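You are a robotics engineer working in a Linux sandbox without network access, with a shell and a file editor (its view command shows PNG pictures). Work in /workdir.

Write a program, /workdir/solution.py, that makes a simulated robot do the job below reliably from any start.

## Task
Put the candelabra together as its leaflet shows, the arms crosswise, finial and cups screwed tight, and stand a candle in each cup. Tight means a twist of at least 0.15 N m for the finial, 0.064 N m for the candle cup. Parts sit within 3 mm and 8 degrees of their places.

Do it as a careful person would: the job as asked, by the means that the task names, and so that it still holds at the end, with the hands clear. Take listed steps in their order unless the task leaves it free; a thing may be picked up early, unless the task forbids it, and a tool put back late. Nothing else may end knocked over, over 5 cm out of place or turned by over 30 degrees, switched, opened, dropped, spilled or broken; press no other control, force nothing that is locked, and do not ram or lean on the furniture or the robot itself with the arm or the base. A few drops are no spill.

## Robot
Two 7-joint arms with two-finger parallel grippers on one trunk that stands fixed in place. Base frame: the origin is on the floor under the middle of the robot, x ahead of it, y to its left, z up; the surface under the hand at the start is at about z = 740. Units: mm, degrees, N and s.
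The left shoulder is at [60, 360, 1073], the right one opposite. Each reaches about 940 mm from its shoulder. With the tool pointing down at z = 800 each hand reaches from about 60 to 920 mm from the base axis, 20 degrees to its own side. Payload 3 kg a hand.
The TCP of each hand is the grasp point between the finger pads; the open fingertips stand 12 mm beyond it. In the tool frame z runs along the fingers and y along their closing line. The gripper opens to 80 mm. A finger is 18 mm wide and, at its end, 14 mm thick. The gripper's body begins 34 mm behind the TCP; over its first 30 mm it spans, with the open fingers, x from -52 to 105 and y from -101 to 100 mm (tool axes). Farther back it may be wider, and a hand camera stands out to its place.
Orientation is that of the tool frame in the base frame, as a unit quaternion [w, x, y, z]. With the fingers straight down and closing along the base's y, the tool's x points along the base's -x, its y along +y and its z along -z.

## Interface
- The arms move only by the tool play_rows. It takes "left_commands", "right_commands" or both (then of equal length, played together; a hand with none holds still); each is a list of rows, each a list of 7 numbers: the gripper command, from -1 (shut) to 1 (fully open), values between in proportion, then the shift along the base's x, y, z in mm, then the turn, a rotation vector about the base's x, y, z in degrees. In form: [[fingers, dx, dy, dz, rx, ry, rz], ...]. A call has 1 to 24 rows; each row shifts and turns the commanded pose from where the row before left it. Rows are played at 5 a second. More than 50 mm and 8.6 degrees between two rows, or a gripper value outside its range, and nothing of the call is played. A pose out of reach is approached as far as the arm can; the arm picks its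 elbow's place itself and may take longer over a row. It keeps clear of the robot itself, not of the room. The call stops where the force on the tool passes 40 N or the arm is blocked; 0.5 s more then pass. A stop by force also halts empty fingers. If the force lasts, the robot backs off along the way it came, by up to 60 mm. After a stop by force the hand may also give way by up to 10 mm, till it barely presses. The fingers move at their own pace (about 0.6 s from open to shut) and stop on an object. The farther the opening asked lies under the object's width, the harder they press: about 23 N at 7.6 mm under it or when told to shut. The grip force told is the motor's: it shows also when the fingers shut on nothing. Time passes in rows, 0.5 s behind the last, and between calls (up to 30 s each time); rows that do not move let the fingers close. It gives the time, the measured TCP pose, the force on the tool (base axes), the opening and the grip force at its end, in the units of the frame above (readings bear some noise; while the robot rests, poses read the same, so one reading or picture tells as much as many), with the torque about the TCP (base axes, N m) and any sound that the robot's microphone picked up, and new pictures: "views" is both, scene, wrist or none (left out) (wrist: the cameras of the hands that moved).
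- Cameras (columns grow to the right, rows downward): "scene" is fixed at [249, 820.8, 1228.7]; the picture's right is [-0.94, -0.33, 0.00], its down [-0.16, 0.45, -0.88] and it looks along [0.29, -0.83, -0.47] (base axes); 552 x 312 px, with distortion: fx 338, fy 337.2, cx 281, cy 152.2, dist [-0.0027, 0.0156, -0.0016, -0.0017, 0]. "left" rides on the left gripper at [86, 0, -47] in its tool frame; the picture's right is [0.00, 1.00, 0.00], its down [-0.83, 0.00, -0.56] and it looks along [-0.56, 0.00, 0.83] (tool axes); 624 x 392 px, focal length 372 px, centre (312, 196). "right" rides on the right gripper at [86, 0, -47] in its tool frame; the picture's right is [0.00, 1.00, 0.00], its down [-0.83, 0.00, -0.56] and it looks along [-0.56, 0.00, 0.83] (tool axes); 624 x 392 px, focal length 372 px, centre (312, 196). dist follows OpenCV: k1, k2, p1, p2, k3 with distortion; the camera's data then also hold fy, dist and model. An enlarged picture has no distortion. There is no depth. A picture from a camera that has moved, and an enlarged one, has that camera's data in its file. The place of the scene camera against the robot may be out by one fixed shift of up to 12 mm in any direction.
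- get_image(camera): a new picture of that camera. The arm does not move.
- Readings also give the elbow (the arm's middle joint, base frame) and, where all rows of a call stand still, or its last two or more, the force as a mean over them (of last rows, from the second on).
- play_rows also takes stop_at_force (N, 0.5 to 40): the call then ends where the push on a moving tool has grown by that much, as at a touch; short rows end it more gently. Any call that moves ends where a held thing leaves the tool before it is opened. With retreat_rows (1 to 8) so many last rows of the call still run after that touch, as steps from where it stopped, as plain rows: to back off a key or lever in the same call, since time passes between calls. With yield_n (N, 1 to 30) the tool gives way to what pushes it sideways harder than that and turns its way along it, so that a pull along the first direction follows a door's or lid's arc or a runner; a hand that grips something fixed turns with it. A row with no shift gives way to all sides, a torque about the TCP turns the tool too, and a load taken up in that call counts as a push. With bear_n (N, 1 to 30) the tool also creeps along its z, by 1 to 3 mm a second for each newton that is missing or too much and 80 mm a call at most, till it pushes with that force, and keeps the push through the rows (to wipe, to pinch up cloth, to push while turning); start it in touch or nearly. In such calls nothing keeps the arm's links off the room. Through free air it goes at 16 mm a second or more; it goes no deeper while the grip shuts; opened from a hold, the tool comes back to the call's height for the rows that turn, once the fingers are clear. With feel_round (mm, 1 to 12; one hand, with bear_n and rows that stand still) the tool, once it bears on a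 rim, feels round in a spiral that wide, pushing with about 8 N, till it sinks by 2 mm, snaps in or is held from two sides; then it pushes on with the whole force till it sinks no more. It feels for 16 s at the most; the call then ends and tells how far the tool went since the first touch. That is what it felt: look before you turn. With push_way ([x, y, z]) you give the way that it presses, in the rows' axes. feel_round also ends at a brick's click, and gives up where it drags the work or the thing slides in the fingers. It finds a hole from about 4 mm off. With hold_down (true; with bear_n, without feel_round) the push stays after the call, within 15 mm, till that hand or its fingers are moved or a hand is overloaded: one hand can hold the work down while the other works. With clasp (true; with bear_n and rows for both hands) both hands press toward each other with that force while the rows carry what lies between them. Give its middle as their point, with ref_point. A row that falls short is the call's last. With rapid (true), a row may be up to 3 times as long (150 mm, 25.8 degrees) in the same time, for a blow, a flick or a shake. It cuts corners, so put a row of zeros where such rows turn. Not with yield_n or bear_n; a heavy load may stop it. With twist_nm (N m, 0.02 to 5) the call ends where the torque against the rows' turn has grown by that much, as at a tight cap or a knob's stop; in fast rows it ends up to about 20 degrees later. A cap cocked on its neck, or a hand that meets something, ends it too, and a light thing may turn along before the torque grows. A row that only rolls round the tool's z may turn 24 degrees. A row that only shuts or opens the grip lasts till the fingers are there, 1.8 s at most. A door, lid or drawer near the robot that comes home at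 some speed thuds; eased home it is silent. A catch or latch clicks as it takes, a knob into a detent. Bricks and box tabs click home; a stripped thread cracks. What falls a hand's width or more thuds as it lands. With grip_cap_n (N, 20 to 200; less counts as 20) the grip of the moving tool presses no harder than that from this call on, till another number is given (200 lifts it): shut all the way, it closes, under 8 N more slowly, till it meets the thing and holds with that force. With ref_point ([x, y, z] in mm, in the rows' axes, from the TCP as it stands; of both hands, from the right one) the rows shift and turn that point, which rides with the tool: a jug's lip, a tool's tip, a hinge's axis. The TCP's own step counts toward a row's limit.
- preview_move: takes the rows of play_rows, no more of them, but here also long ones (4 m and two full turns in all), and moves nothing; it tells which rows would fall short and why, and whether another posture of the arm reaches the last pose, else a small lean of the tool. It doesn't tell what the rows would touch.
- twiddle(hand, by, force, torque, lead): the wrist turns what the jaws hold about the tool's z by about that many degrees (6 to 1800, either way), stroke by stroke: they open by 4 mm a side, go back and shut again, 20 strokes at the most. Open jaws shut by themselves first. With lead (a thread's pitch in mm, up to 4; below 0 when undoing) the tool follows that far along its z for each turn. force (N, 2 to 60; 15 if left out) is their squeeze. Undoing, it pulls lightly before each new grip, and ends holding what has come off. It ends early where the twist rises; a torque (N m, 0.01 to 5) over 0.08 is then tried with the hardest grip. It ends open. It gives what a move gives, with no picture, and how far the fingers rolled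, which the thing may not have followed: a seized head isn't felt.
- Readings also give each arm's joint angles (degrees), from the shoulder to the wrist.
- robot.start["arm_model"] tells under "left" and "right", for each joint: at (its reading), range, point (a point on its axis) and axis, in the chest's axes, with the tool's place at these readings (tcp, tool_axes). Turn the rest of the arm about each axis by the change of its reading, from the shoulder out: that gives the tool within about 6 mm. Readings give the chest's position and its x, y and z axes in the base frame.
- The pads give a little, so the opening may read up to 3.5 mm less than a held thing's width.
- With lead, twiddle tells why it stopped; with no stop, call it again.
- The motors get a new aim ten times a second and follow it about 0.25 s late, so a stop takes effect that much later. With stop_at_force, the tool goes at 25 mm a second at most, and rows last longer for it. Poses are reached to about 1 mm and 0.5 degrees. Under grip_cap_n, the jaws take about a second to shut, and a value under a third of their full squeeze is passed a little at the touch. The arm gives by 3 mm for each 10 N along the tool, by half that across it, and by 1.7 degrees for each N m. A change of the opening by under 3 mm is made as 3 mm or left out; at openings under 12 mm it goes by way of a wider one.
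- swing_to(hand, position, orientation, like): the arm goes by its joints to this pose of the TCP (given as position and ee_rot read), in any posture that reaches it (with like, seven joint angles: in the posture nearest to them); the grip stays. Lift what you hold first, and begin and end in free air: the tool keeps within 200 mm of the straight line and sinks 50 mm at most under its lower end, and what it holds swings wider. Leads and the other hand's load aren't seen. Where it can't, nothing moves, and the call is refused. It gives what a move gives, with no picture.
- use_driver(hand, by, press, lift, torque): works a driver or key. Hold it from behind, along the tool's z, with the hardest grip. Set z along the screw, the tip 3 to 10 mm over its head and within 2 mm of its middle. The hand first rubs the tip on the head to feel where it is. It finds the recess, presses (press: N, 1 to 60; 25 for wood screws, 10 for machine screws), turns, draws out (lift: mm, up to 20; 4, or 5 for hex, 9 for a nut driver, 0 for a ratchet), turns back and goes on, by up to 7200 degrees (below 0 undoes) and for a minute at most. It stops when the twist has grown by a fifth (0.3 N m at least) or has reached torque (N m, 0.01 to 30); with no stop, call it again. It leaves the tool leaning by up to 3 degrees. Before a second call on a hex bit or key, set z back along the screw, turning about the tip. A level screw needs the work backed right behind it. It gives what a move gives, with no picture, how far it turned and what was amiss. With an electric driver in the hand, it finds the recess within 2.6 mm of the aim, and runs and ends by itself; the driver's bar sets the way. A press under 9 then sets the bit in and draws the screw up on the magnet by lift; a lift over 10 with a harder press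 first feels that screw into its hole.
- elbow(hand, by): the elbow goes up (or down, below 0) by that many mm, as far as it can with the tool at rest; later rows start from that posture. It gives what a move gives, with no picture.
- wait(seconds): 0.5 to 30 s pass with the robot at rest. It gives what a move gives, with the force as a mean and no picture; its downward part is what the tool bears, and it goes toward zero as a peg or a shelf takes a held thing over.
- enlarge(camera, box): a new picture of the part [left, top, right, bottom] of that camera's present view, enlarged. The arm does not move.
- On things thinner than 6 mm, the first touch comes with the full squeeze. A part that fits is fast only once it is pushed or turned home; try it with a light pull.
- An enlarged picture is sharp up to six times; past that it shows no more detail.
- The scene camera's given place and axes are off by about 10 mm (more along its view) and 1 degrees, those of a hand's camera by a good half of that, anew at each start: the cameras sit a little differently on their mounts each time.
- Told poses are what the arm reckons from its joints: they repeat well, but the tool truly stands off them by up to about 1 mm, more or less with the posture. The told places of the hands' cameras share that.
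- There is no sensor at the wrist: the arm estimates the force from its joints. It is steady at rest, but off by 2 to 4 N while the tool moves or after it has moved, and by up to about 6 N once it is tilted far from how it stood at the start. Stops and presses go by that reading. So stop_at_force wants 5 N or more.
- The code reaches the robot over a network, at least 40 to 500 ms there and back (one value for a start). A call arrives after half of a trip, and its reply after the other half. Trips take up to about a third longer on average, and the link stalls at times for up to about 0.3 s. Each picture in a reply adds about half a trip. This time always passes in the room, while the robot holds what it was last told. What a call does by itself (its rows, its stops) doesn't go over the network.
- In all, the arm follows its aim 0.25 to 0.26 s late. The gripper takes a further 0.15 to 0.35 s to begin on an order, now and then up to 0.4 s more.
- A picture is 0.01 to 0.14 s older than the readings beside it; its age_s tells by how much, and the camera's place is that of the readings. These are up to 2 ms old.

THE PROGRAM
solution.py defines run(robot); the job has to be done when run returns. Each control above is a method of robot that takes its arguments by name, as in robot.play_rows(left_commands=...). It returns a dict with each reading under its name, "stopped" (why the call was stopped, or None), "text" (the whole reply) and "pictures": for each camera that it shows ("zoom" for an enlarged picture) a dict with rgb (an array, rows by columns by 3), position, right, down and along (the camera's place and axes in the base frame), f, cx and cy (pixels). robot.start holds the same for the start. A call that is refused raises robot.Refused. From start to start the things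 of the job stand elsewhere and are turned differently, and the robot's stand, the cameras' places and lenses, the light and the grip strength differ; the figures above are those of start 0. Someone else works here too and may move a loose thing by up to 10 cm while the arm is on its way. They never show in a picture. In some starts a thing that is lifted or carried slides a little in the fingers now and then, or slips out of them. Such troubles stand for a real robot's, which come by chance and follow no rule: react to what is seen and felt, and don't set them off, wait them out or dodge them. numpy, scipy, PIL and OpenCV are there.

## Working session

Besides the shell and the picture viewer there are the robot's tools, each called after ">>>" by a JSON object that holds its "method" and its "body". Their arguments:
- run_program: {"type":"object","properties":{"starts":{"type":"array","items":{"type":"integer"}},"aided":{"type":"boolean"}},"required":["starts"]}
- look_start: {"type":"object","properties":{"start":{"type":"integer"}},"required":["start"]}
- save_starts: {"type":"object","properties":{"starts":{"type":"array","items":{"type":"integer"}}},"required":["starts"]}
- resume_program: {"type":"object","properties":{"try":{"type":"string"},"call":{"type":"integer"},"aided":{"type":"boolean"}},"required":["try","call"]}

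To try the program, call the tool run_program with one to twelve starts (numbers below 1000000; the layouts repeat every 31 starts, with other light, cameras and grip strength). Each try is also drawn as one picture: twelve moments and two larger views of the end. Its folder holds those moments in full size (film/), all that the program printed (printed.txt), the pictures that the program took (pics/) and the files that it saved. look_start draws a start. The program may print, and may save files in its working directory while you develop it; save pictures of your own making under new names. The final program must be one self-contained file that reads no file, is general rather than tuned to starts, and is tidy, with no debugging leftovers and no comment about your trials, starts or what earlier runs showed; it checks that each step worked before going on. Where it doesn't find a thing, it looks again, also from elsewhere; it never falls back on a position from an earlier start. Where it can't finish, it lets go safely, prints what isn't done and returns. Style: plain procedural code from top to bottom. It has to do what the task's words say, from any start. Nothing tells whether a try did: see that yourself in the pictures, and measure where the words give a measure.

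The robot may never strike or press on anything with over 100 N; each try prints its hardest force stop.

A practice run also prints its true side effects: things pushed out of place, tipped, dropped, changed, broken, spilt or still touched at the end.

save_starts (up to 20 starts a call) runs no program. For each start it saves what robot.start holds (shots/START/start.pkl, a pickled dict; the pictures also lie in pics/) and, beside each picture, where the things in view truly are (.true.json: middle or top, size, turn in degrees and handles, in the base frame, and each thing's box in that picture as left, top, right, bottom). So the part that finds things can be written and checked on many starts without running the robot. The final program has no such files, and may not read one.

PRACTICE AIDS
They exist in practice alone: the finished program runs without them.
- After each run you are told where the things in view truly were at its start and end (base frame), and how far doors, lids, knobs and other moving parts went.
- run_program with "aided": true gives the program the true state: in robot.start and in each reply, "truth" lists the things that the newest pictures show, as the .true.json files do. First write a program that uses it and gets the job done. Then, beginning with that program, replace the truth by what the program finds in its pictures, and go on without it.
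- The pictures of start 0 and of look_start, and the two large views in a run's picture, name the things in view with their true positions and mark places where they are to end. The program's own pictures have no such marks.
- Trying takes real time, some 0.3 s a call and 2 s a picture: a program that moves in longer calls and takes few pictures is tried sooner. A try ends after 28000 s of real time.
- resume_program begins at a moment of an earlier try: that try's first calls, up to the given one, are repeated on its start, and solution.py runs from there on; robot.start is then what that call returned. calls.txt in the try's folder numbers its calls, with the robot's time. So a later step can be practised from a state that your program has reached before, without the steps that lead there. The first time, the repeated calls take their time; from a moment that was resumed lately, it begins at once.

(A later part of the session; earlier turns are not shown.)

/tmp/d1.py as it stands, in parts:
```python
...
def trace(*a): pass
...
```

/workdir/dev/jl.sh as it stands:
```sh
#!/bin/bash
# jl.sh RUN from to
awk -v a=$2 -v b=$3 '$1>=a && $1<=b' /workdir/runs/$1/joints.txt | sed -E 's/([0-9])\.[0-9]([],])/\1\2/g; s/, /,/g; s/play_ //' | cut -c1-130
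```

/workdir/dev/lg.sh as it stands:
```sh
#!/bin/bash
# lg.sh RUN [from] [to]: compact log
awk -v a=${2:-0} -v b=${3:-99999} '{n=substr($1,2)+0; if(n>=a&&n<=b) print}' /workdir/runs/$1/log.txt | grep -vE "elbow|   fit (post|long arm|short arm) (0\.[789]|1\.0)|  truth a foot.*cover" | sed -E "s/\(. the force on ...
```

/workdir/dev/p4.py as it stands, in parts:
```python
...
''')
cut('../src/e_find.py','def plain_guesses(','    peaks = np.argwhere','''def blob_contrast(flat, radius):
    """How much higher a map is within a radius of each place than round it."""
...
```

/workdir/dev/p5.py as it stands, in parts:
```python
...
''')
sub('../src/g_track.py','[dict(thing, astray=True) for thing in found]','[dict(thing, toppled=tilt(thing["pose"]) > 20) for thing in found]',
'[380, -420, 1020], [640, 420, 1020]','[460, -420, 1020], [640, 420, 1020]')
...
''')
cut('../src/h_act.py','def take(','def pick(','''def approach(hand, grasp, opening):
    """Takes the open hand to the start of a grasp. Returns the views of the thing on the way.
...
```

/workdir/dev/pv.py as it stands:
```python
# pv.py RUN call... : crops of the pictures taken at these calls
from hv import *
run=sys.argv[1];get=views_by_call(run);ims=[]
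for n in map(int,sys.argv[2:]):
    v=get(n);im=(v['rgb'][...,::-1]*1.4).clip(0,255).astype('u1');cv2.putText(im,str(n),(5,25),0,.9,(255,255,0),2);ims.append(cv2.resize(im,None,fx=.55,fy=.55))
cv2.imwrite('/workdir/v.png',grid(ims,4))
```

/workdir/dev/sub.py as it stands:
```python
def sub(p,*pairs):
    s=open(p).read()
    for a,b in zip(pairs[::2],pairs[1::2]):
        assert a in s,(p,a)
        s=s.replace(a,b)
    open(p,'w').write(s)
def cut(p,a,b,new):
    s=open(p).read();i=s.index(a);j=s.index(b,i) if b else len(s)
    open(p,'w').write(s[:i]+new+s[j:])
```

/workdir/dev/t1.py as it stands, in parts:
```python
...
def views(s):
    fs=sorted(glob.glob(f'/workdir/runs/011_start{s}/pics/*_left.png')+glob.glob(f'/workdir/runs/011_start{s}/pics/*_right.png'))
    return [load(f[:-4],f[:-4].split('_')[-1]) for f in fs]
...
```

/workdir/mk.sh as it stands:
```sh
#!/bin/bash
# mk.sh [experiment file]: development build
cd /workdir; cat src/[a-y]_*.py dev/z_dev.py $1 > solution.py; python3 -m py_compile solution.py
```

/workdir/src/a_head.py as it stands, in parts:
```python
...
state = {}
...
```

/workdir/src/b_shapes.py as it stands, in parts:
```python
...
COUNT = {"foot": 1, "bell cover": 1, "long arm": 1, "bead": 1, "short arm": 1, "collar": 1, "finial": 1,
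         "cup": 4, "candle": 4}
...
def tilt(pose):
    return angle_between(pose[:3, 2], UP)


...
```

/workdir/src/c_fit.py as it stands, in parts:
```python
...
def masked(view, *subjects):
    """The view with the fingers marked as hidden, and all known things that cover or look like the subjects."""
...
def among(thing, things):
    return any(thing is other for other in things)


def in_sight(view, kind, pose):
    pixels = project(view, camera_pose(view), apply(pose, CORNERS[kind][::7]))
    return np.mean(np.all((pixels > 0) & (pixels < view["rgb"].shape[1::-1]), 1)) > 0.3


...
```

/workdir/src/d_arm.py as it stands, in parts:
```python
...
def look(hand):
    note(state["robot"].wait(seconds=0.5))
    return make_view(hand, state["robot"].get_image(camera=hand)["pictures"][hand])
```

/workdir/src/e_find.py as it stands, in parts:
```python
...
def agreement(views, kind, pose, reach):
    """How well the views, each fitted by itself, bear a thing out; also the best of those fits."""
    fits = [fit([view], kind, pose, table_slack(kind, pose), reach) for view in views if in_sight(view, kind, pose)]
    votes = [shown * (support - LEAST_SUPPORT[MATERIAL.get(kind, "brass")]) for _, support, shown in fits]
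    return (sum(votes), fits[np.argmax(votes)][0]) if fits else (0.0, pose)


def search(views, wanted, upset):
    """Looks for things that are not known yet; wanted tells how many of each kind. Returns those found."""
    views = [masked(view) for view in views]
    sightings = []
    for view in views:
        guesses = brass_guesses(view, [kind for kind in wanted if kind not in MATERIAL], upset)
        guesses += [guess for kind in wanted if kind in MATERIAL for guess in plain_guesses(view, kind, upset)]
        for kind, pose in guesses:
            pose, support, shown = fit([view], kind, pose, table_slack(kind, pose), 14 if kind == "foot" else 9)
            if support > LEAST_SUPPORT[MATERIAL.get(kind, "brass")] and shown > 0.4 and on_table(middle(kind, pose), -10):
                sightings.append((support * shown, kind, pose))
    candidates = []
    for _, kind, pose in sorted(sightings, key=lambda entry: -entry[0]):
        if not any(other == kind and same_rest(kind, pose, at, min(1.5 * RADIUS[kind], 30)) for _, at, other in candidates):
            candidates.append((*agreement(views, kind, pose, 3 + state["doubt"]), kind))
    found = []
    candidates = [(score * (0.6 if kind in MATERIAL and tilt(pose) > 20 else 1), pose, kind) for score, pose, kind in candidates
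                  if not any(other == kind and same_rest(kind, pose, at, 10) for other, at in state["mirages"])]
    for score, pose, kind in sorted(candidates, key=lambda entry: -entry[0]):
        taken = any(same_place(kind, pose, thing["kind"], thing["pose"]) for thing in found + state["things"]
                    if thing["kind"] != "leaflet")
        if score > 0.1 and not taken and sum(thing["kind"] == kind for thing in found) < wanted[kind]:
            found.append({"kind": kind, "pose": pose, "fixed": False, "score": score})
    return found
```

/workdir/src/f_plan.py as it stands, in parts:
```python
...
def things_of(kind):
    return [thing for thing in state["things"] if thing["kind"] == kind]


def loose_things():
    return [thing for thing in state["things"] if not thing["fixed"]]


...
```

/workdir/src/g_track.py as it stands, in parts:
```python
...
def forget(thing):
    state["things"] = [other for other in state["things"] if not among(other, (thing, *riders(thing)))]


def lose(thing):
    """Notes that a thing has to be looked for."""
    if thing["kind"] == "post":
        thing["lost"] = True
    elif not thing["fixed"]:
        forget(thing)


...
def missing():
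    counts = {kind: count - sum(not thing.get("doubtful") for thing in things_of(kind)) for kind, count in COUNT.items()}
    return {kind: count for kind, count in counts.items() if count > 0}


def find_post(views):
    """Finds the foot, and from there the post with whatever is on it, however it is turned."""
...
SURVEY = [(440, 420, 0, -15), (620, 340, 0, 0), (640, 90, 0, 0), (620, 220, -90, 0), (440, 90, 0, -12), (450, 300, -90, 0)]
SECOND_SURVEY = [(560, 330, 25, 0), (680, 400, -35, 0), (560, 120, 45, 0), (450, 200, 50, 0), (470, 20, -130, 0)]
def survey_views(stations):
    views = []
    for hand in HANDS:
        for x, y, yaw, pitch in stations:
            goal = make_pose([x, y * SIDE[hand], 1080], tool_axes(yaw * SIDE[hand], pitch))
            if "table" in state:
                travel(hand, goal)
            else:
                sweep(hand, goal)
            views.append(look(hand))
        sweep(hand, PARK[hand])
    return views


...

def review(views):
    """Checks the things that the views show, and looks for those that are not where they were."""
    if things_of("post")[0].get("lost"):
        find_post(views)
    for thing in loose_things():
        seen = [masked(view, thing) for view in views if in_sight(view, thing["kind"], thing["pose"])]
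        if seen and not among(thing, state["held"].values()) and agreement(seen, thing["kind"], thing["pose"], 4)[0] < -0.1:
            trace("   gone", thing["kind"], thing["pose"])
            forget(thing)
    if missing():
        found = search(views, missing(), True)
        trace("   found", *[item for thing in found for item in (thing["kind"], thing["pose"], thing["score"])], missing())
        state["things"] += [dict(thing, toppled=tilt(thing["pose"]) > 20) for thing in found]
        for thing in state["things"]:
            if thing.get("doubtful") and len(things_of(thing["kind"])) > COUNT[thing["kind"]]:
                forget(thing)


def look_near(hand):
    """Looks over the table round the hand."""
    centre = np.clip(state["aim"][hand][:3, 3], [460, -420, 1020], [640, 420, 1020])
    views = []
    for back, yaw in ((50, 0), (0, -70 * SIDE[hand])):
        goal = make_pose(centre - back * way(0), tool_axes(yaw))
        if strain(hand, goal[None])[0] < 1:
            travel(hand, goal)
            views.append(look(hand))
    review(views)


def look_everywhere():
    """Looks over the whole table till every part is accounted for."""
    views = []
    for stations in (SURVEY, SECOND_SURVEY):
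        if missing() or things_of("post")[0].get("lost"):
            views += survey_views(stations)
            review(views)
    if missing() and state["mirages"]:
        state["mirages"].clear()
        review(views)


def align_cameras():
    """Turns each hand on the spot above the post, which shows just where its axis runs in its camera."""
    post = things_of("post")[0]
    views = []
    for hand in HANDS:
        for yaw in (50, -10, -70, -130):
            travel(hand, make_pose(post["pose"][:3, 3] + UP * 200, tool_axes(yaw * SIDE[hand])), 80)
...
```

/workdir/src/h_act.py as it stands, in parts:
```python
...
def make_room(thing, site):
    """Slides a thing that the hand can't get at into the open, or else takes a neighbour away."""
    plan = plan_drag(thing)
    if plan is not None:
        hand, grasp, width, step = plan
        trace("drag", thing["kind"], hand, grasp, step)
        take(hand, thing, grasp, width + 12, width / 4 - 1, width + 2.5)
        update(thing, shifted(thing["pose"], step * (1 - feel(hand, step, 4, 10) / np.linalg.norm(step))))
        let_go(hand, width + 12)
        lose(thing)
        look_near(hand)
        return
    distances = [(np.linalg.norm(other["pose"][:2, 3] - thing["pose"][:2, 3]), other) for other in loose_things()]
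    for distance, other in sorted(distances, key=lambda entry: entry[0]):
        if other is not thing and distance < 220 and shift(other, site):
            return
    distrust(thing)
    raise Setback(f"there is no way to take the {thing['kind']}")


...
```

```bash
cd /workdir; for s in 1 4 14 22; do echo == $s; grep -E "DROPPED|TRUE|RIGHTED|GAVE|NOTFOUND|leant|PRINT| shift | drag " runs/035_start$s/log.txt | sed -E "s/'//g; s/\.0\b//g" | cut -c1-130; done
```

```text
== 1
#79 t115 DROPPED bell cover [413.8, 210, 809.1] 61.85 18.06
#86 t125 TRUE ([396, 273, 758], y, 163, tilt, 0, [740, 776])
#86 t125 RIGHTED ([396, 273, 758], y, 163, tilt, 0, [740, 776])
#101 t150 DROPPED cup [790.5, -216, 805.2] 93.10 24.83
#110 t163 TRUE ([755, -275, 760], y, -72, tilt, 57, [726, 795])
#110 t163 shift cup right <770.8,-275.6,750.2 y179.9 t57> <480,-300,740 y149.9 t0>
#130 t196 RIGHTED ([479, -299, 822], y, -97, tilt, 1, [802, 842])
#148 t227 DROPPED bead [749.3, 428.7, 795] 70.24 24.57
#159 t242 TRUE ([711, 527, 758], y, 145, tilt, 90, [733, 782])
#159 t242 shift short arm left <631.9,177.6,740 y-179.3 t0> <460,120,740 y-179.3 t0>
#178 t272 shift bead left <579.7,173.6,758.8 y124.3 t90> <552.2,203.8,758.8 y64.3 t90>
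#183 t280 PRINT setback: the bead is not where it was seen
#255 t378 drag bead left <711,527.8,758.8 y90 t150> [-17.5, -30.3, 0]
#261 t392 PRINT setback: the fingers missed the bead
#275 t413 drag bead left <710.6,527.5,758.8 y90 t135> [-17.5, -30.3, 0]
#285 t428 PRINT setback: the fingers missed the bead
#298 t448 drag bead left <710.6,527.4,758.8 y75 t150> [-17.5, -30.3, 0]
#326 t488 shift bead left <748.2,348.2,758.8 y-30.4 t90> <662,380.1,758.8 y-0.4 t90>
#329 t493 PRINT setback: the bead is not where it was seen
#339 t508 shift short arm left <460.5,119.7,740 y-179.3 t0> <420,100,740 y150.7 t0>
#358 t538 shift bead right <546.4,126.1,758.8 y152.8 t90> <498.5,142.4,741.7 y-57.2 t9>
#376 t570 PRINT setback: the bead is not where it was seen
#458 t682 RIGHTED ([692, 497, 758], y, 146, tilt, 90, [733, 782])
#470 t705 DROPPED cup [609.3, -378, 804.7] 76.13 13.19
#479 t717 TRUE ([675, -400, 760], y, -125, tilt, 57, [726, 795])
#479 t717 shift cup right <674.1,-383.7,750.2 y-86.4 t57> <580,-460,740 y-116.4 t0>
#499 t750 RIGHTED ([580, -460, 821], y, -139, tilt, 1, [801, 841])
#512 t770 DROPPED cup [733, -136.9, 805] 66.72 23.58
#522 t784 TRUE ([737, -125, 760], y, -139, tilt, 57, [726, 795])
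#522 t784 shift cup right <728.4,-110.4,750.2 y-61.2 t57> <480,60,740 y-61.2 t0>
#539 t809 PRINT setback: something is in the way of the cup
#693 t1016 PRINT setback: not found
#702 t1030 drag cup right <452.6,49,761.6 y-120 t150> [-60, 0, 0]
#710 t1043 PRINT setback: the cup is not where it was seen
#717 t1052 drag cup right <466.2,86.1,760.8 y-60 t180> [50, 86.6, 0]
#720 t1057 PRINT setback: the cup is not where it was seen
#730 t1072 drag cup right <456.7,91.1,760.8 y-45 t180> [50, 86.6, 0]
#734 t1078 PRINT setback: the cup is not where it was seen
#743 t1093 shift cup left <470.9,84.8,779 y3 t180> <470.2,163.1,761.7 y60 t90>
#760 t1141 PRINT setback: the cup is not where it was seen
#899 t1327 PRINT setback: not found
#1033 t1504 PRINT setback: not found
#1166 t1679 PRINT setback: not found
#1298 t1854 PRINT setback: not found
#1298 t1854 GAVE UP not found
#1313 t1880 DROPPED collar [723.6, -71, 783.6] 58.92 15.00
#1320 t1890 TRUE ([703, -71, 746], y, -9, tilt, 0, [740, 752])
#1320 t1890 RIGHTED ([703, -71, 746], y, -9, tilt, 0, [740, 752])
#1332 t1909 DROPPED cup [645.1, -195.6, 805.5] 83.66 13.61
#1340 t1919 TRUE ([624, -174, 760], y, 55, tilt, 57, [726, 795])
#1472 t2092 NOTFOUND cup
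#1484 t2113 DROPPED cup [580.7, -460.3, 804.5] 69.14 7.99
#1492 t2124 TRUE ([576, -507, 759], y, 131, tilt, 180, [740, 779])
#1492 t2124 shift cup right <636,-185.8,750.2 y134 t57> <600,-340,740 y134 t0>
#1515 t2161 shift cup right <577,-508.1,779 y-42.1 t180> <370.2,-203.1,761.6 y-60 t90>
#1548 t2238 shift cup right <369.9,-203.2,761.6 y-60 t90> <380,-160,740 y-60 t0>
#1572 t2283 RIGHTED ([457, 82, 773], y, -148, tilt, 11, [749, 798])
#1587 t2305 DROPPED cup [599.7, -340, 805] 93.65 6.68
#1596 t2317 TRUE ([456, -214, 760], y, 55, tilt, 57, [726, 795])
#1596 t2317 shift cup right <471.5,-220.3,750.2 y157.3 t57> <460,-380,740 y157.3 t0>
#1617 t2352 RIGHTED ([457, 82, 773], y, -148, tilt, 11, [749, 798])
== 4
#70 t112 GAVE UP the bell cover is not where it was seen
#87 t146 DROPPED cup [779.4, -305.7, 805.1] 86.38 18.56
#99 t163 TRUE ([764, -275, 760], y, -59, tilt, 57, [726, 795])
#99 t163 drag cup right <760,-277.3,760.8 y105 t180> [35, 0, 0]
#120 t198 shift cup right <812.8,-273.3,750.2 y-169 t57> <540,-280,740 y101 t0>
#142 t239 RIGHTED ([541, -281, 819], y, -147, tilt, 2, [799, 840])
#157 t263 DROPPED bead [667.3, -59.8, 794.7] 58.82 11.17
#167 t277 TRUE ([708, -143, 758], y, 30, tilt, 90, [733, 782])
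#167 t277 shift bead right <692.5,-155.5,758.8 y60.9 t90> <464.5,-109.2,758.8 y30.9 t90>
#170 t283 PRINT setback: the bead is not where it was seen
#177 t295 drag bead right <705.3,-143.4,758.8 y180 t180> [-30.3, 17.5, 0]
#195 t325 shift bead left <678,-147.2,758.8 y93.3 t90> <598.7,77.5,741.7 y63.3 t9>
#209 t353 PRINT setback: the bead has moved
#220 t370 shift bead right <686.2,-140.1,758.8 y118.7 t90> <681.4,-322.5,741.7 y118.7 t9>
#250 t428 RIGHTED ([680, -320, 821], y, 51, tilt, 10, [799, 843])
#263 t450 DROPPED cup [489.9, -201.5, 805.3] 60.97 8.00
#272 t463 TRUE ([546, -314, 762], y, -173, tilt, 90, [733, 791])
#344 t570 shift cup right <543.4,-293.4,761.6 y-84 t90> <548.5,-304.2,761.6 y-54 t90>
#362 t610 shift cup right <549,-304.5,761.6 y-54 t90> <500,-320,740 y-84 t0>
#386 t649 shift cup right <462.7,-131.3,779 y-89.4 t180> <427.5,-45.1,761.7 y-50 t90>
#412 t722 shift cup right <427.6,-44.8,761.6 y-50 t90> <440,-60,740 y-50 t0>
#441 t767 RIGHTED ([441, -59, 822], y, -179, tilt, 1, [802, 841])
#457 t794 DROPPED cup [500.3, -319.4, 805] 69.63 17.20
#466 t809 TRUE ([498, -291, 760], y, -147, tilt, 57, [726, 795])
#466 t809 shift cup right <508.2,-303,750.2 y135.3 t57> <480,-300,740 y135.3 t0>
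#486 t847 RIGHTED ([481, -301, 820], y, -157, tilt, 1, [800, 840])
#502 t878 DROPPED collar [802.4, 243.3, 783.7] 59.40 19.23
#513 t895 TRUE ([805, 204, 754], y, -108, tilt, 90, [734, 775])
#513 t895 shift collar left <809.4,201.8,755.4 y160 t90> <721.3,243.7,747.6 y-110 t40>
#541 t944 RIGHTED ([721, 243, 746], y, 48, tilt, 0, [740, 752])
#557 t972 DROPPED cup [441.3, -59.7, 804.9] 71.44 5.42
#565 t983 TRUE ([435, -38, 760], y, 89, tilt, 57, [726, 795])
#637 t1090 shift cup left <443.5,-52.2,750.2 y125.6 t57> <420,-20,740 y125.6 t0>
#659 t1131 shift cup right <479.4,-305.6,750.2 y-74.6 t57> <480,-320,740 y-104.6 t0>
#683 t1175 RIGHTED ([480, -320, 821], y, -173, tilt, 1, [801, 841])
#699 t1200 DROPPED cup [422.3, -21, 805] 94.78 16.62
#707 t1212 TRUE ([416, -50, 760], y, 103, tilt, 57, [726, 795])
#707 t1212 shift cup right <430,-43.9,750.2 y-155 t57> <420,-60,740 y-155 t0>
#726 t1244 RIGHTED ([420, -60, 821], y, 93, tilt, 1, [801, 841])
#741 t1270 DROPPED cup [478.5, -320.6, 804.9] 82.47 5.67
#748 t1280 TRUE ([411, -296, 759], y, -2, tilt, 180, [740, 779])
#748 t1280 shift cup right <409.9,-296.7,779 y-93.9 t180> <513.3,-201.7,761.7 y-70 t90>
#775 t1353 shift cup right <513.6,-202,761.6 y-70 t90> <500,-220,740 y-70 t0>
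#786 t1366 PRINT setback: the cup is not where it was seen
#796 t1382 shift cup right <518.5,-188.6,750.2 y-49.4 t57> <500,-220,740 y-109.4 t0>
#817 t1419 RIGHTED ([500, -221, 820], y, -42, tilt, 1, [800, 840])
== 14
#79 t139 DROPPED bell cover [692.8, 19.5, 809.2] 95.50 17.15
#87 t152 TRUE ([699, 66, 759], y, 68, tilt, 113, [719, 798])
#87 t152 shift bell cover left <714.1,61.9,766.5 y166.5 t113> <716.1,23.9,766.5 y76.5 t113>
#108 t194 shift bell cover left <716.8,23.8,766.5 y76.5 t113> <722.1,48.8,753.8 y-103.5 t30>
#150 t267 RIGHTED ([718, 38, 758], y, -171, tilt, 0, [740, 776])
#167 t299 DROPPED cup [527, -175.5, 805.1] 81.59 23.21
#174 t311 TRUE ([533, -196, 759], y, -139, tilt, 0, [740, 779])
#174 t311 RIGHTED ([533, -196, 759], y, -139, tilt, 0, [740, 779])
#187 t336 DROPPED bead [771, -57.3, 795] 94.98 18.76
#194 t346 TRUE ([767, 7, 758], y, -53, tilt, 90, [733, 782])
#194 t346 drag bead right <765.8,5.8,758.8 y150 t180> [-0, -35, 0]
#213 t380 shift bead right <749.5,-40.2,758.8 y35.4 t90> <603.6,-272.5,758.8 y-24.6 t90>
#232 t417 shift bead right <603.9,-272.2,758.8 y-24.6 t90> <602.3,-358.4,741.7 y-144.6 t9>
#262 t472 RIGHTED ([599, -361, 820], y, 103, tilt, 9, [798, 841])
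#277 t499 DROPPED cup [635.4, -72, 805.1] 57.19 9.58
#283 t508 TRUE ([654, -69, 760], y, 120, tilt, 57, [726, 795])
#283 t508 shift cup right <636.6,-74.7,750.2 y17.9 t57> <460,160,740 y-42.1 t0>
#308 t558 RIGHTED ([460, 160, 820], y, 69, tilt, 2, [799, 840])
#329 t598 DROPPED bell cover [717.9, 38.8, 808.8] 68.73 16.05
#340 t615 TRUE ([675, 54, 759], y, -148, tilt, 113, [719, 798])
#340 t615 shift bell cover right <680.9,37.8,766.5 y113.1 t113> <703.5,31.7,753.8 y113.1 t30>
#383 t695 RIGHTED ([699, 42, 758], y, -180, tilt, 0, [740, 776])
#393 t716 DROPPED cup [532.5, -197.2, 805] 72.21 20.58
#403 t731 TRUE ([553, -183, 760], y, -11, tilt, 57, [726, 795])
#403 t731 shift cup right <540.7,-170.5,750.2 y-48.2 t57> <420,-260,740 y-168.2 t0>
#423 t773 RIGHTED ([420, -260, 820], y, -146, tilt, 1, [800, 840])
#441 t808 DROPPED collar [592.6, 152.7, 783.5] 82.66 19.42
#449 t821 TRUE ([589, 153, 746], y, 37, tilt, 0, [740, 752])
#449 t821 RIGHTED ([589, 153, 746], y, 37, tilt, 0, [740, 752])
#465 t852 DROPPED cup [677.6, -456.6, 805.4] 90.77 17.99
#473 t865 TRUE ([683, -472, 760], y, 176, tilt, 57, [726, 795])
#473 t865 shift cup right <678.7,-455.8,750.2 y-80.1 t57> <700,-480,740 y-110.1 t0>
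#494 t906 RIGHTED ([700, -480, 820], y, 137, tilt, 1, [800, 840])
#513 t941 DROPPED bell cover [699.4, 42.2, 809.2] 62.06 20.37
#521 t954 TRUE ([647, 24, 759], y, 67, tilt, 113, [719, 798])
#521 t954 shift bell cover right <640,40.1,766.5 y-66.2 t113> <703.6,-68.2,753.8 y113.8 t30>
#569 t1039 RIGHTED ([700, -56, 758], y, 136, tilt, 0, [740, 776])
#581 t1062 DROPPED cup [419.8, -260.4, 804.7] 68.44 6.87
#589 t1074 TRUE ([468, -184, 759], y, 76, tilt, 180, [740, 779])
#589 t1074 shift cup right <467.1,-184.2,779 y8.2 t180> <416.6,-320.8,761.7 y-80 t90>
#614 t1149 shift cup right <416.8,-321.3,761.6 y-80 t90> <420,-460,740 y-140 t0>
#622 t1161 PRINT setback: the cup is not where it was seen
#631 t1177 shift cup right <424.5,-311.8,750.2 y-78.8 t57> <420,-340,740 y-78.8 t0>
#649 t1212 RIGHTED ([421, -340, 821], y, -60, tilt, 1, [801, 841])
#669 t1248 DROPPED cup [459.1, 162.3, 805.4] 98.19 23.46
#677 t1261 TRUE ([743, 21, 762], y, -29, tilt, 90, [738, 786])
#677 t1261 shift cup left <752.9,36.3,761.6 y-117.9 t90> <670.9,22.8,761.6 y62.1 t90>
#699 t1304 shift cup left <671,22.9,761.6 y62.1 t90> <560,220,740 y152.1 t0>
#711 t1333 PRINT setback: the cup is not where it was seen
#722 t1352 shift cup left <655.2,26.9,750.2 y57.3 t57> <560,220,740 y147.3 t0>
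#741 t1390 RIGHTED ([560, 220, 819], y, -167, tilt, 5, [797, 841])
== 22
#78 t113 DROPPED bell cover [585.1, 30.3, 809.4] 96.07 17.63
#86 t124 TRUE ([589, 60, 758], y, -123, tilt, 0, [740, 776])
#86 t124 RIGHTED ([589, 60, 758], y, -123, tilt, 0, [740, 776])
#106 t155 DROPPED cup [758.6, -72.7, 804.8] 61.02 18.12
#114 t167 TRUE ([697, -127, 759], y, 78, tilt, 180, [740, 779])
#114 t167 shift cup right <697.2,-127.1,779 y-33.2 t180> <467.5,94.9,761.7 y-50 t90>
#144 t217 shift cup right <467.8,95.3,761.6 y-50 t90> <460,80,740 y-50 t0>
#154 t228 PRINT setback: the cup is not where it was seen
#165 t244 shift cup right <467.7,106.3,750.2 y-44.5 t57> <480,100,740 y-44.5 t0>
#185 t276 RIGHTED ([479, 100, 820], y, -28, tilt, 2, [800, 841])
#207 t311 DROPPED cup [477.8, 100.3, 805.2] 82.67 11.43
#216 t323 TRUE ([479, 100, 820], y, -28, tilt, 2, [800, 841])
#216 t323 shift cup left <470.7,2.6,779 y-95.1 t180> <447.5,45.1,761.7 y50 t90>
#244 t393 shift cup left <447.7,45.2,761.6 y50 t90> <440,60,740 y50 t0>
#271 t431 RIGHTED ([440, 60, 822], y, -91, tilt, 1, [802, 842])
#282 t447 GAVE UP the bell cover slipped out of the fingers
#303 t481 DROPPED cup [504.9, -78.3, 805.2] 75.75 24.82
#315 t497 TRUE ([547, -36, 760], y, -117, tilt, 57, [726, 795])
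#315 t497 shift cup right <530.9,-32.7,750.2 y-13.6 t57> <500,120,740 y-43.6 t0>
#337 t535 RIGHTED ([499, 120, 820], y, -158, tilt, 1, [800, 840])
#356 t566 DROPPED collar [822, 383, 783.3] 77.66 23.49
#365 t579 TRUE ([813, 394, 746], y, -67, tilt, 0, [740, 752])
#365 t579 RIGHTED ([813, 394, 746], y, -67, tilt, 0, [740, 752])
#378 t599 DROPPED cup [498.7, 120.3, 804.9] 95.83 17.60
#385 t608 TRUE ([490, 89, 760], y, -71, tilt, 57, [726, 795])
#385 t608 shift cup right <495.5,103.8,750.2 y-108.8 t57> <500,120,740 y-48.8 t0>
#414 t659 RIGHTED ([499, 120, 820], y, -28, tilt, 2, [800, 840])
#429 t680 DROPPED bell cover [591.4, 60.1, 809.2] 75.51 19.86
#440 t695 TRUE ([594, 76, 759], y, -102, tilt, 113, [719, 798])
#440 t695 shift bell cover right <584.6,90.1,766.5 y-56.8 t113> <595.1,47.5,753.8 y-56.8 t30>
#478 t752 RIGHTED ([597, 44, 758], y, 145, tilt, 0, [740, 776])
#497 t782 DROPPED cup [499.2, 119.5, 804.9] 77.88 19.14
#507 t796 TRUE ([482, 49, 760], y, 81, tilt, 58, [726, 795])
#507 t796 shift cup right <473.1,62.9,750.2 y-60.9 t57> <440,140,740 y-60.9 t0>
#534 t840 RIGHTED ([440, 140, 820], y, 95, tilt, 2, [799, 840])
#555 t873 DROPPED cup [439.1, 140.9, 805] 59.93 16.85
#565 t887 TRUE ([471, 126, 760], y, 41, tilt, 57, [726, 795])
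#565 t887 shift cup left <454.1,123.9,750.2 y4.5 t57> <480,140,740 y-115.5 t0>
#592 t935 RIGHTED ([480, 140, 821], y, -95, tilt, 1, [800, 841])
```

```bash
cd /workdir; W=190 dev/lg.sh 035_start1 148 545 | grep -vE "truth|CHECK|reply|grip|width|set down" | sed -E "s/\.0\b//g" | head -70; grep get_image runs/035_start1/calls.txt | awk '{print $1}' | awk '$1>148 && $1<400' | tr '\n' ' '
```

```text
#148 t227 DROPPED bead [749.3, 428.7, 795] 70.24 24.57
#159 t242    found bead <579.7,173.6,758.8 y124.3 t90> 0.15 {'bead': 1}
#159 t242 TRUE ([711, 527, 758], 'y', 145, 'tilt', 90, [733, 782])
#159 t242 shift short arm left <631.9,177.6,740 y-179.3 t0> <460,120,740 y-179.3 t0>
#178 t272 shift bead left <579.7,173.6,758.8 y124.3 t90> <552.2,203.8,758.8 y64.3 t90>
#183 t280    fit bead 0.03 none None
#183 t280    fit bead 0.04 none None
#183 t280    found {'bead': 1}
#183 t280 PRINT setback: the bead is not where it was seen
#190 t291    found {'bead': 1}
#255 t378    found bead <700.4,513.3,758.8 y53.9 t90> 0.47 {'bead': 1}
#255 t378 drag bead left <711,527.8,758.8 y90 t150> [-17.5, -30.3, 0]
#258 t386    fit bead 0.94 [-0.2, -0.4, 0] <700.2,512.8,758.8 y54.8 t90>
#261 t392 PRINT setback: the fingers missed the bead
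#275 t413 drag bead left <710.6,527.5,758.8 y90 t135> [-17.5, -30.3, 0]
#280 t420    fit bead 0.94 [0.2, -0.3, 0] <700.4,512.5,758.8 y55.8 t90>
#285 t428 PRINT setback: the fingers missed the bead
#298 t448 drag bead left <710.6,527.4,758.8 y75 t150> [-17.5, -30.3, 0]
#305 t458    fit bead 0.91 [-0.7, 0.3, 0] <699.8,512.8,758.8 y55.6 t90>
#326 t488    found bead <748.2,348.2,758.8 y-30.4 t90> 0.11 {'bead': 1}
#326 t488 shift bead left <748.2,348.2,758.8 y-30.4 t90> <662,380.1,758.8 y-0.4 t90>
#329 t493    fit bead 0.23 none None
#329 t493    fit bead 0.28 none None
#329 t493    found {'bead': 1}
#329 t493 PRINT setback: the bead is not where it was seen
#339 t508    found bead <546.4,126.1,758.8 y152.8 t90> 0.12 {'bead': 1}
#339 t508 shift short arm left <460.5,119.7,740 y-179.3 t0> <420,100,740 y150.7 t0>
#358 t538 shift bead right <546.4,126.1,758.8 y152.8 t90> <498.5,142.4,741.7 y-57.2 t9>
#376 t570    fit bead 0.02 none None
#376 t570    fit bead 0.05 none None
#376 t570    gone candle <628.4,-263.4,740 y0 t0>
#376 t570    found {'bead': 1, 'candle': 1}
#376 t570 PRINT setback: the bead is not where it was seen
#385 t583    found bead <692.4,497.1,740 y0 t0> 0.60 {'bead': 1, 'candle': 1}
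#458 t682    found candle <629.4,-263.5,740 y0 t0> 1.89 {'candle': 1}
#458 t682 RIGHTED ([692, 497, 758], 'y', 146, 'tilt', 90, [733, 782])
#461 t690    fit cup 1.00 [-0.4, 0.3, 0] <609,-378.4,740 y129.7 t0>
#470 t705 DROPPED cup [609.3, -378, 804.7] 76.13 13.19
#479 t717    found cup <674.1,-383.7,750.2 y-86.4 t57> 0.60 {'cup': 1}
#479 t717 TRUE ([675, -400, 760], 'y', -125, 'tilt', 57, [726, 795])
#479 t717 shift cup right <674.1,-383.7,750.2 y-86.4 t57> <580,-460,740 y-116.4 t0>
#482 t722    fit cup 0.97 [-0.5, -0.5, 0] <673.6,-384.2,750.2 y-86.8 t57>
#499 t750 RIGHTED ([580, -460, 821], 'y', -139, 'tilt', 1, [801, 841])
#505 t757    fit cup 0.99 [-0.2, -0.2, 0] <733,-136.9,740 y127.7 t0>
#512 t770 DROPPED cup [733, -136.9, 805] 66.72 23.58
#522 t784    gone short arm <421,99.5,740 y150.7 t0>
#522 t784    found cup <728.4,-110.4,750.2 y-61.2 t57> 0.79 {'short arm': 1, 'cup': 1}
#522 t784 TRUE ([737, -125, 760], 'y', -139, 'tilt', 57, [726, 795])
#522 t784 shift cup right <728.4,-110.4,750.2 y-61.2 t57> <480,60,740 y-61.2 t0>
#525 t788    fit cup 0.92 [0.2, -0.1, 0] <728.7,-110.6,750.2 y-61.5 t57>
#539 t809 PRINT setback: something is in the way of the cup
155 159 164 173 183 187 190 196 199 203 207 214 221 228 231 235 239 246 253 258 270 275 280 294 298 305 322 326 329 334 339 344 353 371 376 381 385 395 399 
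```

```bash
cd /workdir; W=190 dev/lg.sh 035_start1 255 326 | grep -E "width|reply" | head; dev/jl.sh 035_start1 255 264 | cut -c1-200; cd dev; python3 pv.py 035_start1 155 159 258 280 371 376 517 522 2>&1 | tail -1;  grep get_image ../runs/035_start1/calls.txt | awk '{print $1}' | awk '$1>510 && $1<545' | tr '\n' ' '
```

```text
#261 t392 width bead left 42.60 30.50 [-89.4, -30.0, -0.2]
#285 t428 width bead left 42.60 31.00 [-89.1, -45.0, -0.0]
#310 t466 width bead left 40.60 30.80 [-105.0, -29.9, -0.1]
255 swing r 378 [439,-420,1070] [90,-0,0] e [-19,-348,1390] j [-9,-29,0,148,0,61,-99] F [-0,-0,2] -0.06 w 79.5
256 l 385 [711,497,810] [-90,-30,-0] e [330,381,1256] j [-3,41,-4,100,-41,43,-65] F [0,-0,-0] 0.09 w 51.8
259 l 387 [711,502,802] [-89,-30,-0] e [334,382,1250] j [-3,43,-5,99,-41,43,-64] F [0,-0,-0] 0.0 w 51.8
260 l 391 [710,527,759] [-89,-30,-0] e [349,392,1222] j [-5,48,-6,96,-42,39,-64] F [1,0,-0] 0.3 w 51.8
261 l 392 [710,527,759] [-89,-30,-0] e [349,392,1222] j [-5,48,-6,96,-42,39,-64] F [1,0,-0] 0.31 w 42.6
262 l 394 [710,527,759] [-89,-30,-0] e [349,392,1222] j [-5,48,-6,96,-42,39,-64] F [1,-0,-0] 0.29 w 56.6
263 l 397 [711,497,810] [-89,-30,-0] e [331,380,1255] j [-3,42,-4,99,-41,44,-64] F [2,0,-2] 0.14 w 56.6
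264 l 399 [650,458,814] [-89,0,0] e [283,440,1297] j [-25,32,15,116,-14,34,-89] F [0,-0,0] 0.01 w 56.6
ValueError: 517 is not in list
519 522 525 537 
```

```bash
cd /workdir/dev; python3 pv.py 035_start1 155 159 258 280 371 376 519 522 2>&1 | tail -1
```

```text
(no output)
```

View /workdir/v.png

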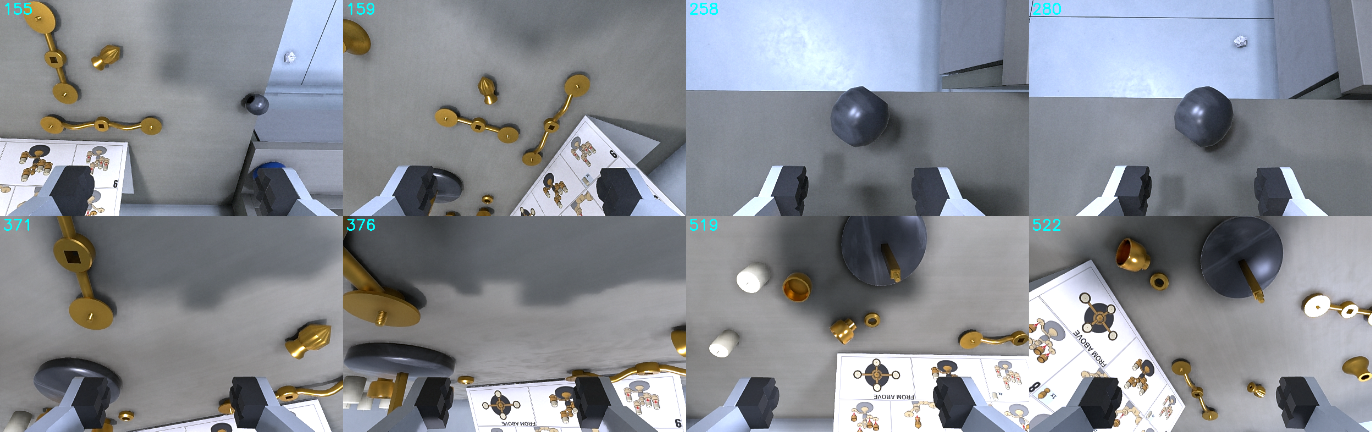

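```bash
cd /workdir; python3 - <<'E'
import sys; sys.path.insert(0,'dev')
from sub import *
sub('src/e_find.py','def search(views, wanted, upset):','def search(views, wanted, upset, least=0.1):','if score > 0.1 and not taken','if score > least and not taken')
cut('src/g_track.py','def review(views):','def look_near','''def find_missing(views, least):
    """Looks for the parts that are not accounted for, however they lie."""
    if things_of("post")[0].get("lost"):
        find_post(views)
    found = search(views, missing(), True, least) if missing() else []
    trace("   found", *[item for thing in found for item in (thing["kind"], thing["pose"], thing["score"])], missing())
    state["things"] += [dict(thing, toppled=tilt(thing["pose"]) > 20) for thing in found]
    for thing in state["things"]:
        if thing.get("doubtful") and len(things_of(thing["kind"])) > COUNT[thing["kind"]]:
            forget(thing)


def review(views, least):
    """Checks the things that the views show, and looks for those that are not where they were."""
    for thing in loose_things():
        seen = [masked(view, thing) for view in views if in_sight(view, thing["kind"], thing["pose"])]
        if seen and not among(thing, state["held"].values()) and agreement(seen, thing["kind"], thing["pose"], 4)[0] < -0.1:
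            trace("   gone", thing["kind"], thing["pose"])
            forget(thing)
    find_missing(views, least)


''')
sub('src/g_track.py','''            views.append(look(hand))
    review(views)
''','''            views.append(look(hand))
    review(views, 0.2)
''','''    for stations in (SURVEY, SECOND_SURVEY):
        if missing() or things_of("post")[0].get("lost"):
            views += survey_views(stations)
            review(views)
    if missing() and state["mirages"]:
        state["mirages"].clear()
        review(views)
''','''    for stations in (SURVEY, SECOND_SURVEY):
        if missing() or things_of("post")[0].get("lost"):
            views += survey_views(stations)
            review(views, 0.2)
    if missing():
        state["mirages"].clear()
        find_missing(views, 0.08)


def find_again(hand, thing):
    """Looks for a thing that may have tipped or rolled when it was let go."""
    lose(thing)
    look_near(hand)
    look_everywhere()
''')
sub('src/h_act.py','''        review(views)
''','''        find_missing(views, 0.2)
''','''        lose(thing)
        look_near(hand)
        return
''','''        find_again(hand, thing)
        return
''','''        lose(thing)
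        look_near(hand)
''','''        find_again(hand, thing)
''','width / 4 - 1, width + 2.5)','width / 4 - 1, width + 6)')
E
grep -n "review\|find_again" src/*.py; ./mk.sh
```

```text
src/g_track.py:187:def review(views, least):
src/g_track.py:206:    review(views, 0.2)
src/g_track.py:215:            review(views, 0.2)
src/g_track.py:221:def find_again(hand, thing):
src/h_act.py:86:        find_again(hand, thing)
src/h_act.py:98:        find_again(hand, thing)
```

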